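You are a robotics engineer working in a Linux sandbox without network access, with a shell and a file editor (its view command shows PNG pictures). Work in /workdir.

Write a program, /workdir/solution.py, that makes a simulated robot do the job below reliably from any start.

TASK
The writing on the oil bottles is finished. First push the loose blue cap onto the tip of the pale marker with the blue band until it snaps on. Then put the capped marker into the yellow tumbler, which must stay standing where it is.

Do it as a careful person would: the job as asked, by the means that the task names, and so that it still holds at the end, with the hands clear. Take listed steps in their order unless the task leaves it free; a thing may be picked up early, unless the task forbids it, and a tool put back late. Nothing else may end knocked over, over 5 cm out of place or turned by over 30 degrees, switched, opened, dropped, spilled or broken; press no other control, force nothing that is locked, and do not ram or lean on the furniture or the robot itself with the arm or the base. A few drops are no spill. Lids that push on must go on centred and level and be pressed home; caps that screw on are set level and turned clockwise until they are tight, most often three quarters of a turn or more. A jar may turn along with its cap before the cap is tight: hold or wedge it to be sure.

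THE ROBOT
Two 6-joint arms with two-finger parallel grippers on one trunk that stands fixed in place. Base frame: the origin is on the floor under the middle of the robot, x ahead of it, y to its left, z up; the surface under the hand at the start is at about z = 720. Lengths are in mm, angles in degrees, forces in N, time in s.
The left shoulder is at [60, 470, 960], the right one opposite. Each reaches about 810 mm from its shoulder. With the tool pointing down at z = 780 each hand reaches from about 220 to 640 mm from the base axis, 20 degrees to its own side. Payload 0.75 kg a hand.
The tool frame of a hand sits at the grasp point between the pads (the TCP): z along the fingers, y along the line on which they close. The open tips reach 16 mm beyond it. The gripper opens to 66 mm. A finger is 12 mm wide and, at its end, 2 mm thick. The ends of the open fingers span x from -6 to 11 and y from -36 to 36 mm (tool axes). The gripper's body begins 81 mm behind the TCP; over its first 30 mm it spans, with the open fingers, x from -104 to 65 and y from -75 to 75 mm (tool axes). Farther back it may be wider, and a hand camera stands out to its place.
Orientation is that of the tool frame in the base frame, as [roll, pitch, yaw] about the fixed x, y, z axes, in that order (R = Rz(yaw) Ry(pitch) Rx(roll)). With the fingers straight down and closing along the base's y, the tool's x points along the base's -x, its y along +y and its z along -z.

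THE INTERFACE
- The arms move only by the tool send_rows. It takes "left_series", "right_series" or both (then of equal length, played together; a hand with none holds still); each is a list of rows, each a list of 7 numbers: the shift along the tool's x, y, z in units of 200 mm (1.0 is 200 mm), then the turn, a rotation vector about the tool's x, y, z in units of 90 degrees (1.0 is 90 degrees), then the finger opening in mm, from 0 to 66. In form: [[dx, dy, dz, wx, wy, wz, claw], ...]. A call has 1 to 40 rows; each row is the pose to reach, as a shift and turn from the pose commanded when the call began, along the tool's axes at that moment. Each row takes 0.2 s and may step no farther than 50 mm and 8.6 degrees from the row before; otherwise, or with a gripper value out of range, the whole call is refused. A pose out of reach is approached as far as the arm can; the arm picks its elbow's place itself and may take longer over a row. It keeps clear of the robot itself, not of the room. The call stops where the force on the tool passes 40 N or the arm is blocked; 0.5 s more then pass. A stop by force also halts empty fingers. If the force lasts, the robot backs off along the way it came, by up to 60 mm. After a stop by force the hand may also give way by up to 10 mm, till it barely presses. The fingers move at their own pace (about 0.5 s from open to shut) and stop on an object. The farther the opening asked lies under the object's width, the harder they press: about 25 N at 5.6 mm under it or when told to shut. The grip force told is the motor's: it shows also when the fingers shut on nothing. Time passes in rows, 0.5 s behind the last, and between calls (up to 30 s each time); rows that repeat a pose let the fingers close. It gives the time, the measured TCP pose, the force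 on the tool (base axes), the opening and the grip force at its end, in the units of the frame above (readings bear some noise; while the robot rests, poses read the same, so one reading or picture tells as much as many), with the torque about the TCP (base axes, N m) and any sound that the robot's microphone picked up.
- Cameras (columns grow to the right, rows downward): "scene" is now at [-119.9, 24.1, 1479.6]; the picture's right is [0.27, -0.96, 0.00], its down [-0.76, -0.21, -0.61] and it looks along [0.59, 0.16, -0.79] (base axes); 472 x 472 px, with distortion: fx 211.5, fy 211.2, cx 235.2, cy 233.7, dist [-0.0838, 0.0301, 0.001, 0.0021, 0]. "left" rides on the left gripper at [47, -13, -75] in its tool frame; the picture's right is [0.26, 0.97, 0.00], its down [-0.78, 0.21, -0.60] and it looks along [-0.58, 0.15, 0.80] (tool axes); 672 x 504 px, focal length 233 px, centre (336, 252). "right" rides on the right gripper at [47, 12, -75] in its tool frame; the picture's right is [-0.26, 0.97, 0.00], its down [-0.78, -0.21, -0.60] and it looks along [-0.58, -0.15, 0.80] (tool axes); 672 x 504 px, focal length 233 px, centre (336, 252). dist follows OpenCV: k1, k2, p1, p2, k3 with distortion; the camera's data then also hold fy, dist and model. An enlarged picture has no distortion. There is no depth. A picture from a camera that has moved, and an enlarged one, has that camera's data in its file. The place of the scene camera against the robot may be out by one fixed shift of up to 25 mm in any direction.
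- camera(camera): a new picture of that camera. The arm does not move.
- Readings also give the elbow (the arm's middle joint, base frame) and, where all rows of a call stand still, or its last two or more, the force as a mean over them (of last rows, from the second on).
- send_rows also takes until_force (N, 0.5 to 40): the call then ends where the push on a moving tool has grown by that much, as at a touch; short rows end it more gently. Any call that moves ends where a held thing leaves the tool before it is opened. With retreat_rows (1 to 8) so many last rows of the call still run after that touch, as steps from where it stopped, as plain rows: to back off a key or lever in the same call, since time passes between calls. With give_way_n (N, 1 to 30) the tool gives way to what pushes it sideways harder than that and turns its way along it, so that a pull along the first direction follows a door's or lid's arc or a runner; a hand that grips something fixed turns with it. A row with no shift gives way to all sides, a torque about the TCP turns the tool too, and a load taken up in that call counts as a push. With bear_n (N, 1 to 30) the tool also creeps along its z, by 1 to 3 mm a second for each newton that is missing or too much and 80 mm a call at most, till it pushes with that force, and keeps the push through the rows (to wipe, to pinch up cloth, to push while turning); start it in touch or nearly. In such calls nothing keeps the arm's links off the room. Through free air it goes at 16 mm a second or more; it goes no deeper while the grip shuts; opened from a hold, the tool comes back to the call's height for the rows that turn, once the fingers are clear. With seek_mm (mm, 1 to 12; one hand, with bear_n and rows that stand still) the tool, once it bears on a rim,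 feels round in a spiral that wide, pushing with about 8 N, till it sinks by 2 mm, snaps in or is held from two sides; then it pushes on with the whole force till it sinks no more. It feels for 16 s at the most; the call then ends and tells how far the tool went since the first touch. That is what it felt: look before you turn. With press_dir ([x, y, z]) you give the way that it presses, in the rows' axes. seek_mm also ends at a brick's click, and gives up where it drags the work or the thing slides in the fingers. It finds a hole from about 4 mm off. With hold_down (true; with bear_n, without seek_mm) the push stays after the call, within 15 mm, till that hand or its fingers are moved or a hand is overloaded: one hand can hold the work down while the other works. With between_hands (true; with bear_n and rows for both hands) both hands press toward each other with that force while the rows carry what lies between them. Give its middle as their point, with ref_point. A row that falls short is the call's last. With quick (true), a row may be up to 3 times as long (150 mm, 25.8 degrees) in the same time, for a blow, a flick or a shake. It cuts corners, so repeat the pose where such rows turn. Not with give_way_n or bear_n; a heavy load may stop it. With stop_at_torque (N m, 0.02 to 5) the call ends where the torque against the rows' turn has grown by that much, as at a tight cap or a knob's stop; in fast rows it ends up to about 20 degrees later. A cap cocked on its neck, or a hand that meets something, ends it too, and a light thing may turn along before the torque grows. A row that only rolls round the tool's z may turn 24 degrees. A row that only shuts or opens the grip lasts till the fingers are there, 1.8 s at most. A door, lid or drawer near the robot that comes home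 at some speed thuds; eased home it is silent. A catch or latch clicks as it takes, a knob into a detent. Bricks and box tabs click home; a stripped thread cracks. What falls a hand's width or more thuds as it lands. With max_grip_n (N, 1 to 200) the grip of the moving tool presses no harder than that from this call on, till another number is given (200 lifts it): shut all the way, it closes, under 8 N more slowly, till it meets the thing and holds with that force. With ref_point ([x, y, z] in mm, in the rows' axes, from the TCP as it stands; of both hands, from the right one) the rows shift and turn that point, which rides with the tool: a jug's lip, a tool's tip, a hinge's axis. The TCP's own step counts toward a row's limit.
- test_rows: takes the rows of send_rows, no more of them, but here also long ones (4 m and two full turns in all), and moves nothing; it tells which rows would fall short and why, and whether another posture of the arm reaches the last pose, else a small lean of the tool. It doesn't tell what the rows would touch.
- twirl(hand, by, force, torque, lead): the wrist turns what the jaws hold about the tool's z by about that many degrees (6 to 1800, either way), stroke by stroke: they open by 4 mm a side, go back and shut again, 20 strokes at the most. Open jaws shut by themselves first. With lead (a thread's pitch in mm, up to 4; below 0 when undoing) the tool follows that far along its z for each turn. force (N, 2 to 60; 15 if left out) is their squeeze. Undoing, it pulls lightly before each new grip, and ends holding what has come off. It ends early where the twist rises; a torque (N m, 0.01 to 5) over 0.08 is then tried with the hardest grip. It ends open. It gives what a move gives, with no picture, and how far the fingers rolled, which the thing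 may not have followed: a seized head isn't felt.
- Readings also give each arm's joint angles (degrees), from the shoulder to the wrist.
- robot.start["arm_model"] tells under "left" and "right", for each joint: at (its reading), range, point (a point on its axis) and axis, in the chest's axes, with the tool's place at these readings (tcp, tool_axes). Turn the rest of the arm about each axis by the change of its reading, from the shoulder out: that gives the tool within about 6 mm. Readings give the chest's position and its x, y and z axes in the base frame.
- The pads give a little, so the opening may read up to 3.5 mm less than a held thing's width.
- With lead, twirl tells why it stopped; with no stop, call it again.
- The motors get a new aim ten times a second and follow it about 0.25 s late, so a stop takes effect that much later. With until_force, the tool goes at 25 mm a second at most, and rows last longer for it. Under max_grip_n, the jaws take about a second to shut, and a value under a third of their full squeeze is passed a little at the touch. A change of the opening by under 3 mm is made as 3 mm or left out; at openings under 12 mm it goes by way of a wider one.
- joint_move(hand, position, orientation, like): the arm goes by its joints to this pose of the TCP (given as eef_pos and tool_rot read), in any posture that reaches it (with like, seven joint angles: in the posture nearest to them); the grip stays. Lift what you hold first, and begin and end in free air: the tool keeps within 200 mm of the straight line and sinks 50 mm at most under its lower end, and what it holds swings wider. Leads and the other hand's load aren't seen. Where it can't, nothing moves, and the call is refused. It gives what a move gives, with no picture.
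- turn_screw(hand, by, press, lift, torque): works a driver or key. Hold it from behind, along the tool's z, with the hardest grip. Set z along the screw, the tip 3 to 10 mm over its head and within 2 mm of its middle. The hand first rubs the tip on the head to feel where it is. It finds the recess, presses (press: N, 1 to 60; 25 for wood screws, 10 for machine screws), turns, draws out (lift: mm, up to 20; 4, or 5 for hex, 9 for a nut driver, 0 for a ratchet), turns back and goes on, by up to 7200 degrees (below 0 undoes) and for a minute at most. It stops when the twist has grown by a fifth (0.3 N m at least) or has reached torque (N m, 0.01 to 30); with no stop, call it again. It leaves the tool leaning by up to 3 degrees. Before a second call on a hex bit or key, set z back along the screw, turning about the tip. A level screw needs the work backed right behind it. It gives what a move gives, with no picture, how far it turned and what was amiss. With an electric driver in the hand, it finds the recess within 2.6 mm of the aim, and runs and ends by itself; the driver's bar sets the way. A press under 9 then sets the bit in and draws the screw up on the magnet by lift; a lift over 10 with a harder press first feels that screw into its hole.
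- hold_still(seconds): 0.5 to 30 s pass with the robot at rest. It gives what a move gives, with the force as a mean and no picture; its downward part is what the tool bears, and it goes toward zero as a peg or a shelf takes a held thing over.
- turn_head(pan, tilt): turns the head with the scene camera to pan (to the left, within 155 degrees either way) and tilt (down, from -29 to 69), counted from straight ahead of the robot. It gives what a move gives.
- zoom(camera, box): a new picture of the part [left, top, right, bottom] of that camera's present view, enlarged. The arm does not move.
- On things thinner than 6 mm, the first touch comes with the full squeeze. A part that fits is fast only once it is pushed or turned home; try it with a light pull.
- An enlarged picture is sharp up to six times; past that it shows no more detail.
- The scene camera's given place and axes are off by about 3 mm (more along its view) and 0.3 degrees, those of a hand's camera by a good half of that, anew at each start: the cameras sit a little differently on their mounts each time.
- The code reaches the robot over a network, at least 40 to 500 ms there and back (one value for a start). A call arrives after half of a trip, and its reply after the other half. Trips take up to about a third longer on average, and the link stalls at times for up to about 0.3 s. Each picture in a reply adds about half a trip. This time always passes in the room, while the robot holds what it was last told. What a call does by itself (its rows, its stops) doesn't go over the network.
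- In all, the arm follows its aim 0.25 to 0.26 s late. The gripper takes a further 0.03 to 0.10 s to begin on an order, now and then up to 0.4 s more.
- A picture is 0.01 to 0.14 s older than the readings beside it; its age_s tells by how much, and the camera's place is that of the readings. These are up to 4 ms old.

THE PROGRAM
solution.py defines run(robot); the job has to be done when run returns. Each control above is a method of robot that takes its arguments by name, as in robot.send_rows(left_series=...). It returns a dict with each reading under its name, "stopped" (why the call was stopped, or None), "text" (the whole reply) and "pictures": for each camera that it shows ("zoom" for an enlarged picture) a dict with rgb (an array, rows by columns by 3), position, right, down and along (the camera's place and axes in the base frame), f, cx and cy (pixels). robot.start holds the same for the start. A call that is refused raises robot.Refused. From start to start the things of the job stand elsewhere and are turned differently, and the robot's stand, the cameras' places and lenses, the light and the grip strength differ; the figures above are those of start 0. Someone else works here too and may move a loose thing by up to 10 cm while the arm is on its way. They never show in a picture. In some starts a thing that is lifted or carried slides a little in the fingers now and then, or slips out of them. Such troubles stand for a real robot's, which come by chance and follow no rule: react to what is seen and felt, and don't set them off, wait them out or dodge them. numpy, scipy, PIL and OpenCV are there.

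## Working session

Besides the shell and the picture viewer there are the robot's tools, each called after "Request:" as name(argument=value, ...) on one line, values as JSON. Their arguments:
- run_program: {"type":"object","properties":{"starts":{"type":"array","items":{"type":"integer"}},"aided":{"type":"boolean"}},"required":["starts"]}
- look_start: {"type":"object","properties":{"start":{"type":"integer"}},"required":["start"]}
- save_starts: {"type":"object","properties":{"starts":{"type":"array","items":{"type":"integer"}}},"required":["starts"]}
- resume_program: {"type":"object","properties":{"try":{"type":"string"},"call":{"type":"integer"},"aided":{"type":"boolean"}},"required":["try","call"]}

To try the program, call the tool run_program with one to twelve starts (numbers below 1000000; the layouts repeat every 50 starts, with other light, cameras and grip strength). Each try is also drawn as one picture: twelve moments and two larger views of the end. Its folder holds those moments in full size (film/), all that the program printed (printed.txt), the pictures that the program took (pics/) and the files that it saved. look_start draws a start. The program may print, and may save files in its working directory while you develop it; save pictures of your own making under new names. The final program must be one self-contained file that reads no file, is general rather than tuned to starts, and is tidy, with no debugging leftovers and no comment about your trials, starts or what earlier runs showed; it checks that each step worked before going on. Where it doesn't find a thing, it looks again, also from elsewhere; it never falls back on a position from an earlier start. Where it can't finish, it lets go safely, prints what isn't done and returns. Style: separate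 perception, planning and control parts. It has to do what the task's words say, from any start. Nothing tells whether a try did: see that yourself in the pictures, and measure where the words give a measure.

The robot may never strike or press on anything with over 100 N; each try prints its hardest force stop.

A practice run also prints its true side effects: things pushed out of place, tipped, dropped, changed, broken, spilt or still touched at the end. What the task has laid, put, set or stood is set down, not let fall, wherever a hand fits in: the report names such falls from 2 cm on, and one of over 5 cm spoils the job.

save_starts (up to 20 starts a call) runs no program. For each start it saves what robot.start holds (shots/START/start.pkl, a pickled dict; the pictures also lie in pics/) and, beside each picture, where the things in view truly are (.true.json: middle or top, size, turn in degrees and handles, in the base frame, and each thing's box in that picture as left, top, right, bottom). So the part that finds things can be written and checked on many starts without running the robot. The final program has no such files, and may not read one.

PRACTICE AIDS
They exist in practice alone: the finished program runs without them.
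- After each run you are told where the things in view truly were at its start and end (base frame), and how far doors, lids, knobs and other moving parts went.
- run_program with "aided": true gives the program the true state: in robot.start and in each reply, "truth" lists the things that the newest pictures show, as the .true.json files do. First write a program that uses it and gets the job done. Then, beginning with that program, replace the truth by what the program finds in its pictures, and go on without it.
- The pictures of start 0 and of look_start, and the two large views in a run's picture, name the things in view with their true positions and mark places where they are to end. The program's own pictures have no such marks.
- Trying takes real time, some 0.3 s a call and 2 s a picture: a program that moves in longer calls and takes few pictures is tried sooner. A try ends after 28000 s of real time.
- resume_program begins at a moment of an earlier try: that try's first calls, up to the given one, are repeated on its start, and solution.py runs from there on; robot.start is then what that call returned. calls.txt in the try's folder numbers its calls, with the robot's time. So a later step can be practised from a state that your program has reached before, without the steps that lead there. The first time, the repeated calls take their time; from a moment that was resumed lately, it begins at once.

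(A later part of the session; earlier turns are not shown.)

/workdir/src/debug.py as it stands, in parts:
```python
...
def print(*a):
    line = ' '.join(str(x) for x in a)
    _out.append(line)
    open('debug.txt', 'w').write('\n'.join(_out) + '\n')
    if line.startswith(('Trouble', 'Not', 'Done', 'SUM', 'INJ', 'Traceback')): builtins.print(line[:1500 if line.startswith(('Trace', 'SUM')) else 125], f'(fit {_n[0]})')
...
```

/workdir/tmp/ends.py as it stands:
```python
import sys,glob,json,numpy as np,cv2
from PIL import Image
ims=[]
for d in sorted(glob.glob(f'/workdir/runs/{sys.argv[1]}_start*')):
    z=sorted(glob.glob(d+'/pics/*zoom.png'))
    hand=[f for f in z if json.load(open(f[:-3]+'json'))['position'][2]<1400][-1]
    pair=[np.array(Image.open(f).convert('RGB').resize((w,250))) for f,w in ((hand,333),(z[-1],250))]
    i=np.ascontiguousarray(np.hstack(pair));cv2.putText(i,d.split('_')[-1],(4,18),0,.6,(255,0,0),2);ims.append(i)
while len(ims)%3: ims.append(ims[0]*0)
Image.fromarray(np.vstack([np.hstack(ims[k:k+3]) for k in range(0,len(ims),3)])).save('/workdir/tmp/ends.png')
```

```bash
cd /workdir && python tmp/ends.py 029 && cp tmp/ends.png tmp/ends29.png && python tmp/ends.py 030 && python - <<'EOF'
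import numpy as np
E={1001:([461,279,789],[475,271,844]),2053:([371,293,788],[385,301,843]),3104:([518,147,789],[518,146,846]),4157:([466,192,788],[484,193,843]),5209:([298,203,789],[313,203,844]),6262:([379,201,789],[394,201,844]),7314:([472,238,789],[473,238,846]),8366:([500,96,788],[515,89,843]),9418:([500,200,789],[501,200,846]),10471:([356,205,789],[369,196,844]),11523:([518,240,789],[519,239,846]),12575:([433,272,789],[446,279,844]),
20026:([470,242,789],[487,242,843]),31077:([471,213,789],[485,205,844]),42128:([503,150,789],[520,148,843]),53180:([501,168,789],[502,168,846]),64232:([436,228,788],[450,221,844]),75283:([462,103,789],[463,103,846]),86334:([500,233,789],[514,242,844]),97386:([447,175,789],[461,168,844]),108437:([496,178,789],[497,178,846]),219488:([403,297,789],[417,305,844]),330540:([447,137,789],[462,131,844]),441591:([427,248,789],[442,254,844])}
print({k: round(float(np.linalg.norm(np.subtract(m,c))),1) for k,(m,c) in E.items()})
EOF
cat runs/029_start8366/calls.txt | head -70 | awk '{printf "%s | ", $0} END {print ""}'; ls runs/029_start8366/pics | grep png | head -50 | tr '\n' ' '
```

```text
{1001: 57.3, 2053: 57.3, 3104: 57.0, 4157: 57.9, 5209: 57.0, 6262: 57.0, 7314: 57.0, 8366: 57.4, 9418: 57.0, 10471: 57.2, 11523: 57.0, 12575: 56.9, 20026: 56.6, 31077: 57.3, 42128: 56.6, 53180: 57.0, 64232: 58.1, 75283: 57.0, 86334: 57.5, 97386: 57.2, 108437: 57.0, 219488: 57.3, 330540: 57.3, 441591: 57.3}
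1 0.9 s joint_move | 2 1.8 s joint_move | 3 1.9 s zoom | 4 2.0 s zoom | 5 2.2 s zoom | 6 3.1 s zoom | 7 3.5 s zoom | 8 3.7 s zoom | 9 3.8 s zoom | 10 4.1 s zoom | 11 8.0 s send_rows | 12 8.1 s zoom | 13 8.3 s zoom | 14 8.4 s zoom | 15 11.0 s send_rows | 16 11.1 s zoom | 17 13.0 s send_rows | 18 14.4 s send_rows | 19 15.8 s send_rows | 20 17.2 s send_rows | 21 19.0 s send_rows | 22 20.4 s send_rows | 23 22.4 s send_rows | 24 22.5 s zoom | 25 25.4 s send_rows | 26 25.4 s zoom | 27 25.7 s zoom | 28 25.9 s zoom | 29 27.6 s send_rows | 30 29.0 s send_rows | 31 30.4 s send_rows | 32 31.8 s send_rows | 33 33.4 s send_rows | 34 34.8 s send_rows | 35 37.2 s send_rows | 36 40.4 s send_rows | 37 45.7 s send_rows | 38 47.9 s send_rows | 39 48.0 s zoom | 40 48.2 s zoom | 41 48.4 s zoom | 42 48.5 s zoom | 43 51.3 s send_rows | 44 51.4 s zoom | 45 52.7 s hold_still | 46 54.3 s send_rows | 47 55.4 s hold_still | 48 55.5 s zoom | 49 55.6 s zoom | 50 55.8 s zoom | 51 56.0 s zoom | 52 59.9 s send_rows | 53 60.0 s zoom | 54 60.2 s zoom | 55 60.3 s zoom | 56 60.5 s zoom | 57 60.7 s zoom | 58 63.6 s send_rows | 59 63.7 s zoom | 60 65.8 s send_rows | 61 67.2 s send_rows | 62 68.6 s send_rows | 63 70.0 s send_rows | 64 71.6 s send_rows | 65 73.0 s send_rows | 66 75.0 s send_rows | 67 75.1 s zoom | 68 77.9 s send_rows | 69 82.1 s send_rows | 70 82.2 s zoom | 
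000_left.png 000_right.png 000_scene.png 003_zoom.png 004_zoom.png 005_zoom.png 006_zoom.png 007_zoom.png 008_zoom.png 009_zoom.png 010_zoom.png 013_zoom.png 014_zoom.png 015_zoom.png 017_zoom.png 027_zoom.png 029_zoom.png 031_zoom.png 032_zoom.png 046_zoom.png 047_zoom.png 048_zoom.png 049_zoom.png 052_zoom.png 056_zoom.png 057_zoom.png 058_zoom.png 059_zoom.png 062_zoom.png 063_zoom.png 064_zoom.png 065_zoom.png 066_zoom.png 068_zoom.png 078_zoom.png 082_zoom.png 083_zoom.png 084_zoom.png 085_zoom.png 088_zoom.png 098_zoom.png 102_zoom.png 103_zoom.png 104_zoom.png 113_zoom.png 114_zoom.png 115_zoom.png 116_zoom.png 122_zoom.png 123_zoom.png 
```

View /workdir/tmp/ends29.png

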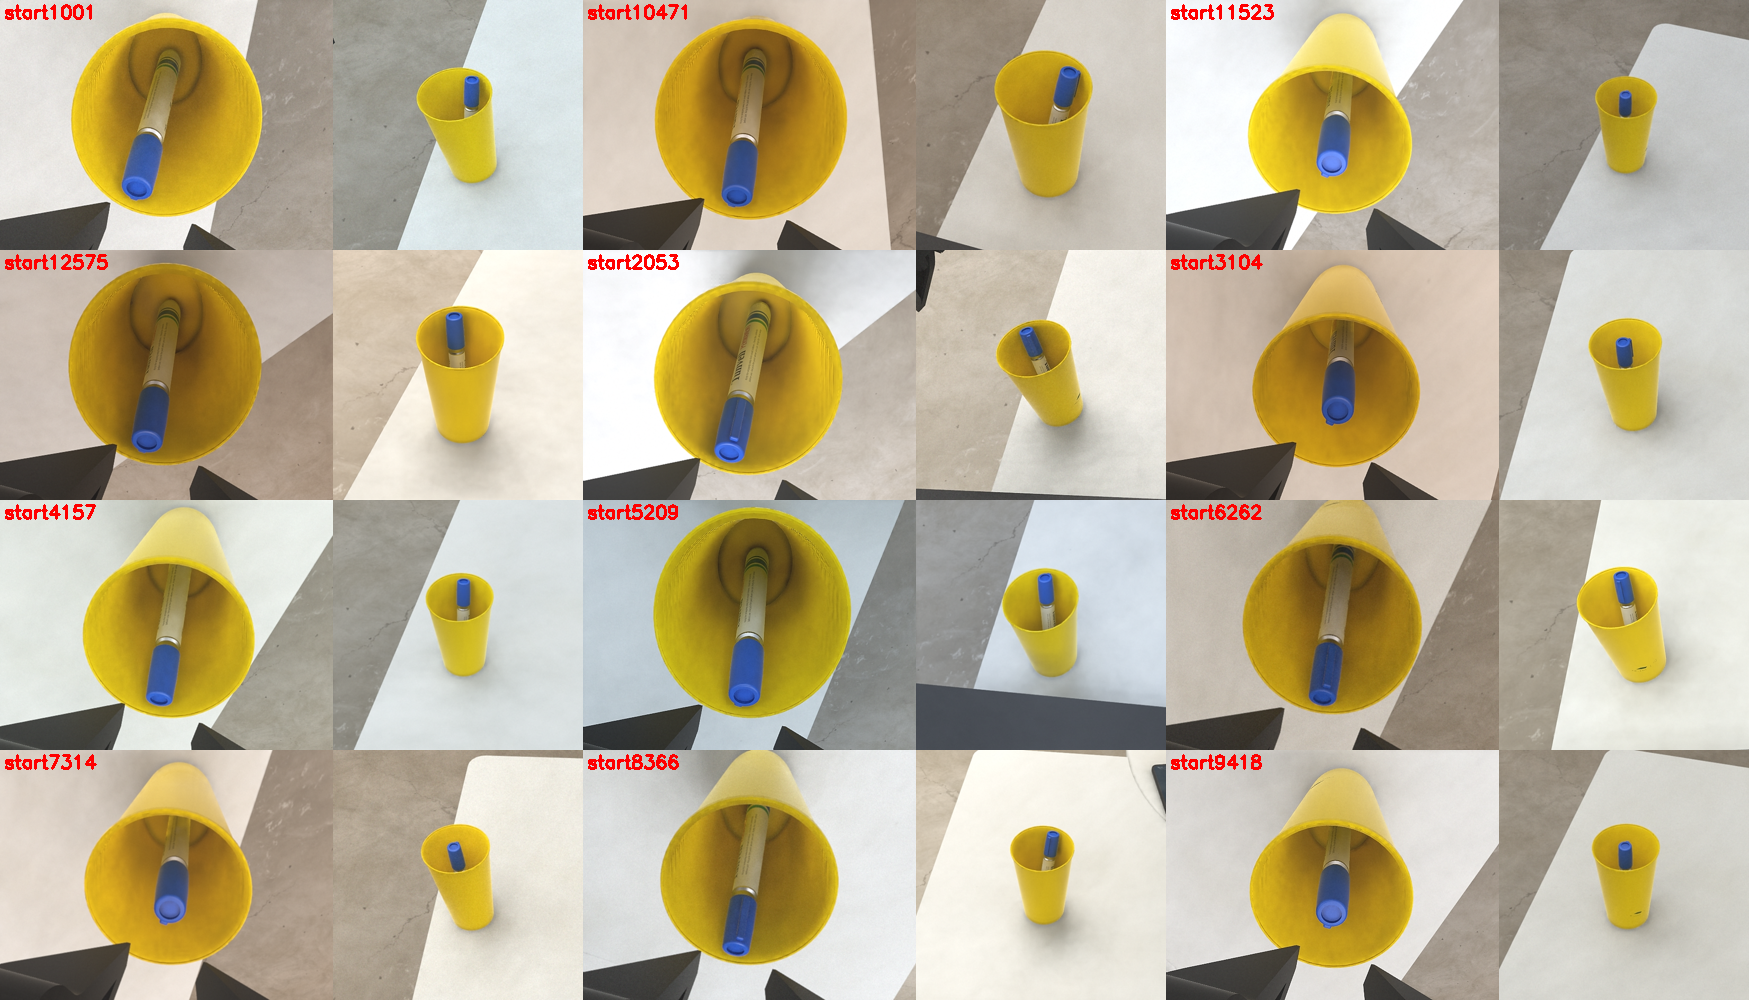

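View /workdir/tmp/ends.png

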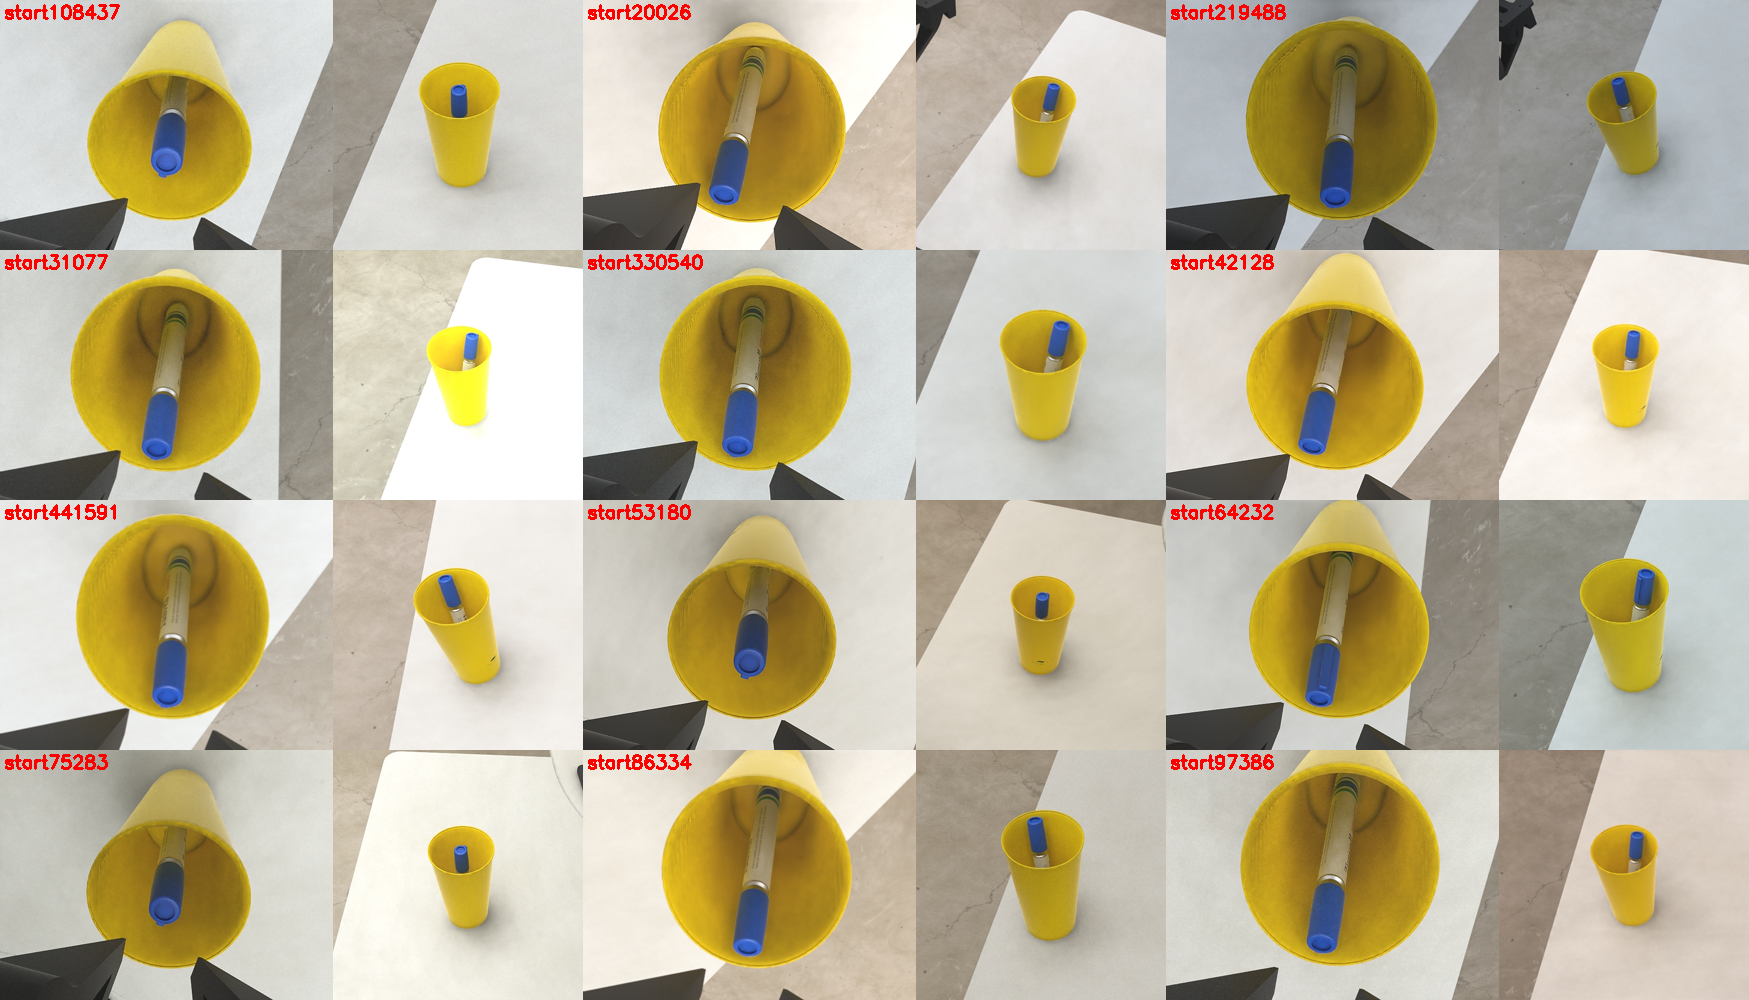

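```bash
cd /workdir && python - <<'EOF'
from PIL import Image, ImageDraw
import glob
rows=[('runs/029_start8366',['004','046','047','048','049','052','057','063'])]
d='runs/030_start86334'
ns=sorted(f[-12:-9] for f in glob.glob(d+'/pics/*zoom.png'))
print(ns)
rows.append((d,ns[13:21]))
rows.append((d,ns[21:29]))
s=Image.new('RGB',(4*440,6*330))
k=0
for d,ns in rows:
    for n in ns:
        i=Image.open(f'{d}/pics/{n}_zoom.png').convert('RGB');i.thumbnail((440,330));ImageDraw.Draw(i).text((4,4),d[-6:]+' '+n,fill=(255,0,0))
        s.paste(i,((k%4)*440,(k//4)*330));k+=1
s.save('tmp/a.png')
EOF
```

```text
['003', '004', '005', '006', '007', '008', '009', '010', '013', '014', '015', '017', '025', '029', '030', '031', '033', '048', '049', '050', '051', '053', '054', '055', '058', '065', '068', '069', '070', '076', '077', '078', '079', '084', '085', '086', '095', '096', '097', '116', '117', '118', '129', '130', '131', '132', '134', '141', '142', '145', '146', '147', '150', '151', '156', '158']
```

View /workdir/tmp/a.png

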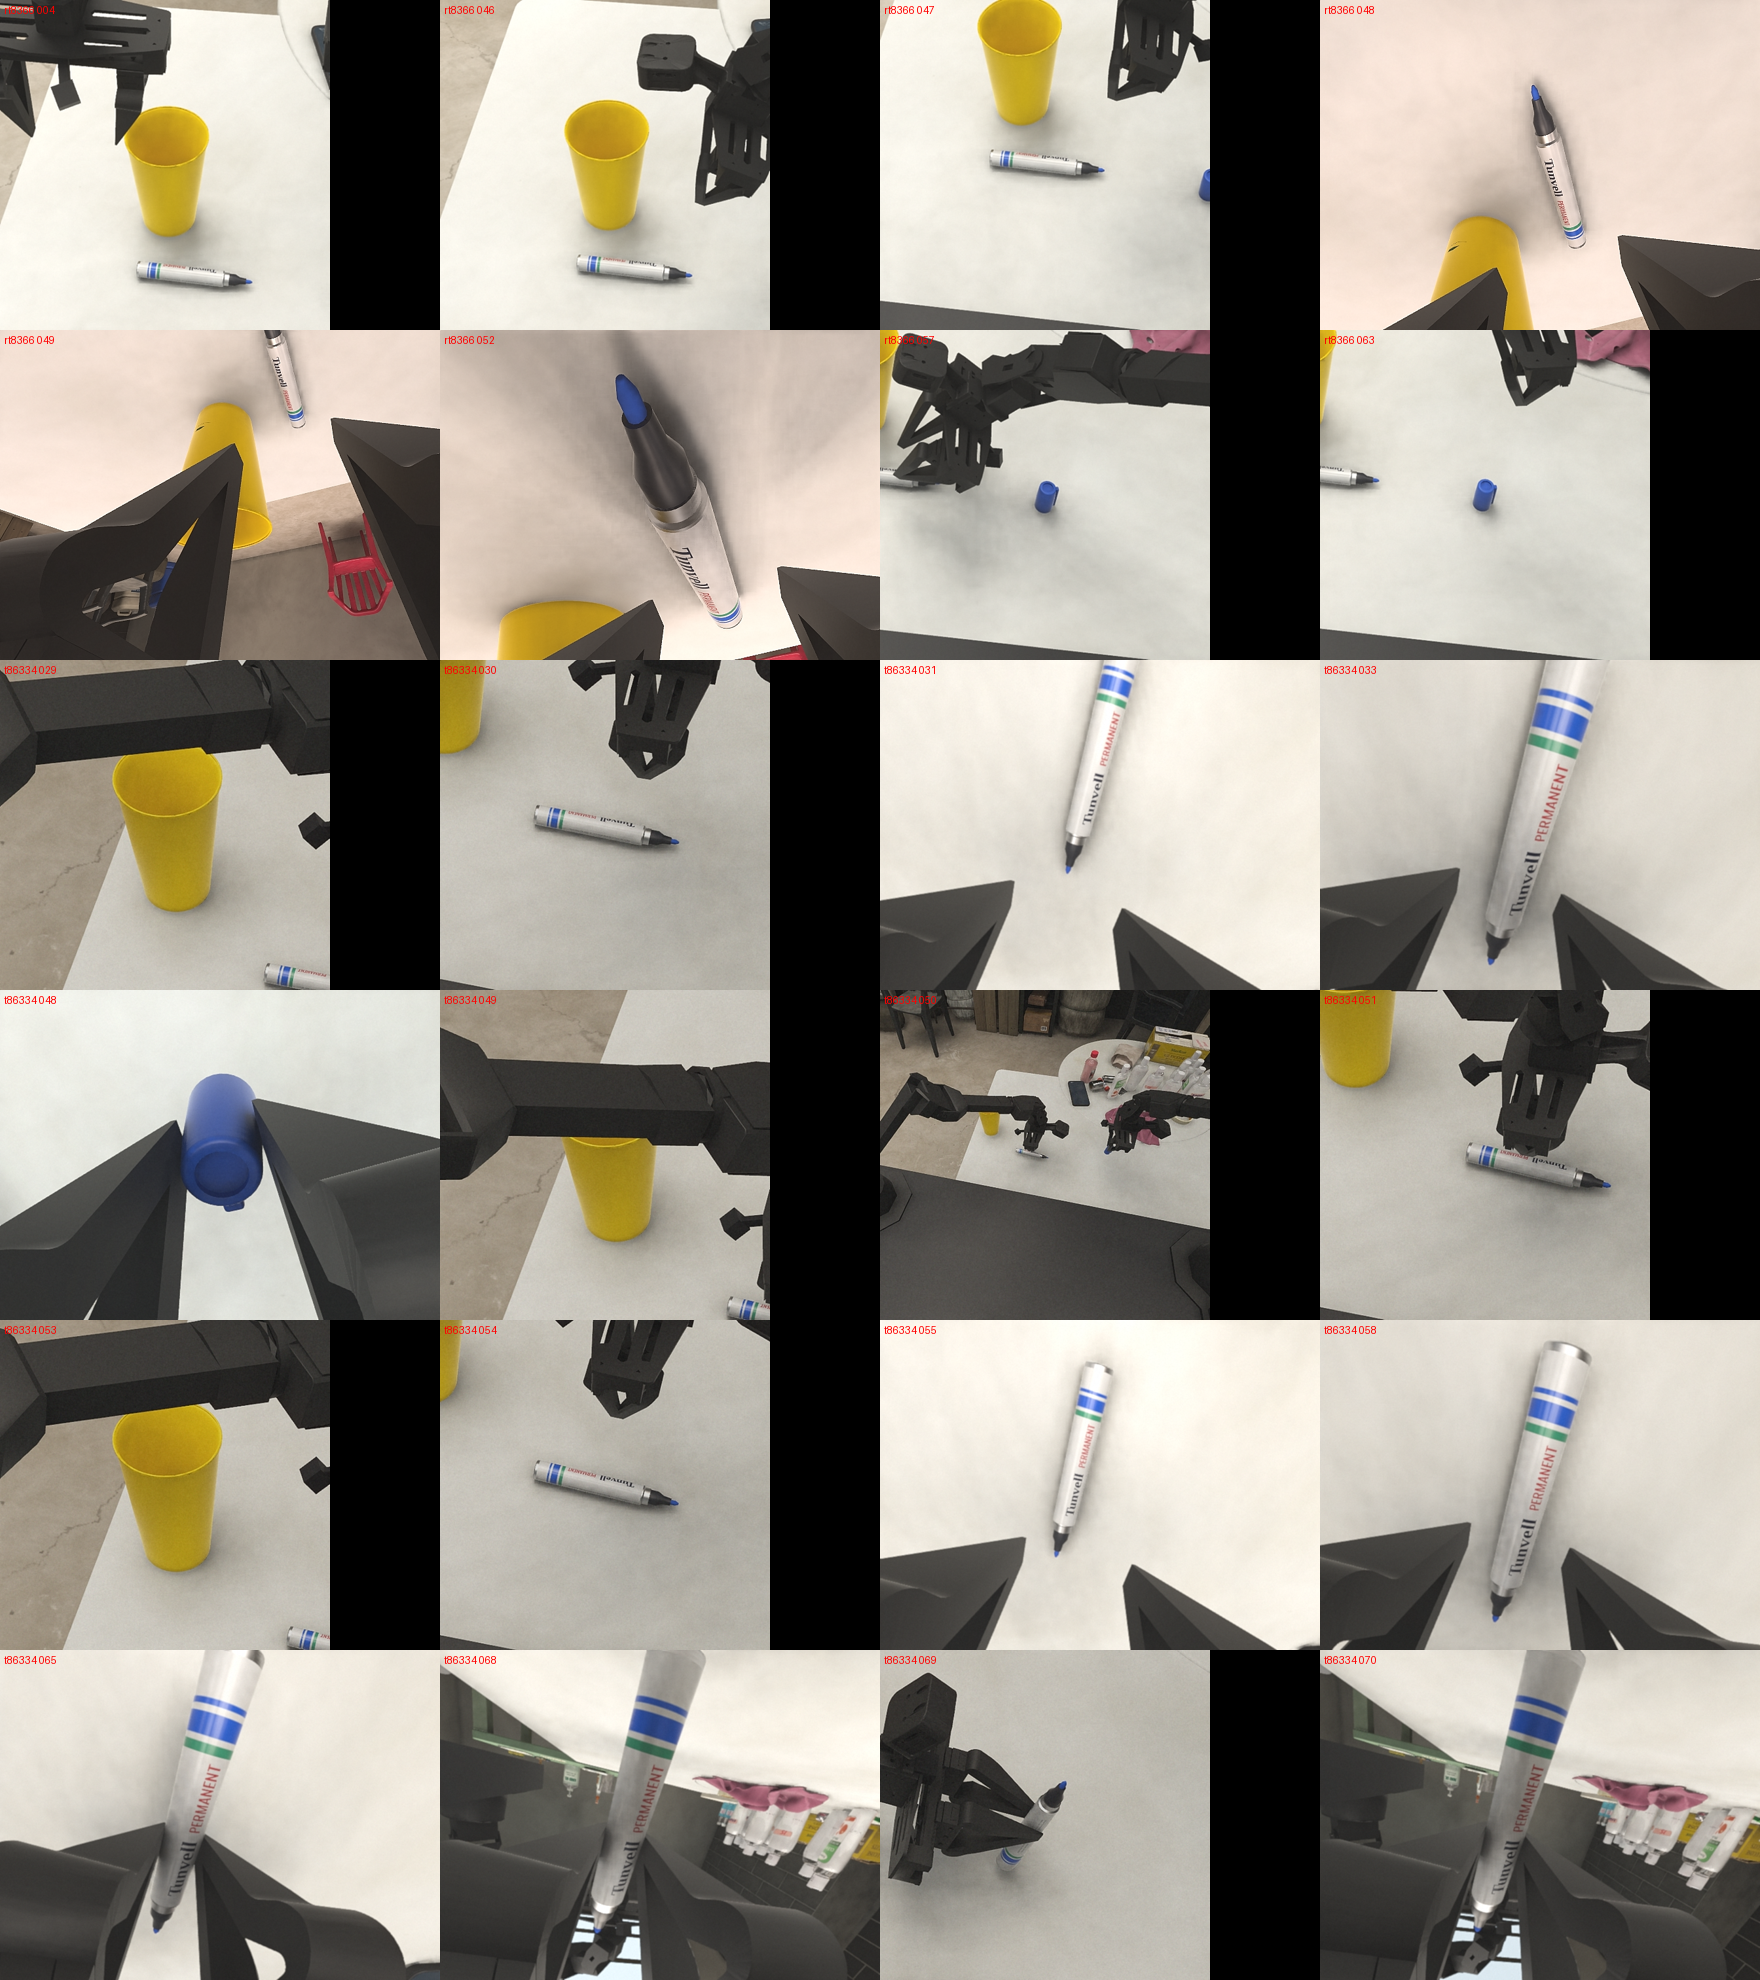

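```bash
cd /workdir && cmp solution.py runs/030_start441591/solution.py && cmp solution.py runs/028_start44/solution.py && echo same && grep -h Trouble runs/028_*/printed.txt runs/029_*/printed.txt runs/030_*/printed.txt; grep -l "^Done" runs/028_*/printed.txt runs/029_*/printed.txt runs/030_*/printed.txt | wc -l
```

```text
same
Trouble: the right hand doesn't see the marker
Trouble: the left hand was stopped: stopped in row 7 (left hand): the held thing left the tool; the commanded pose is now the measured one
36
```

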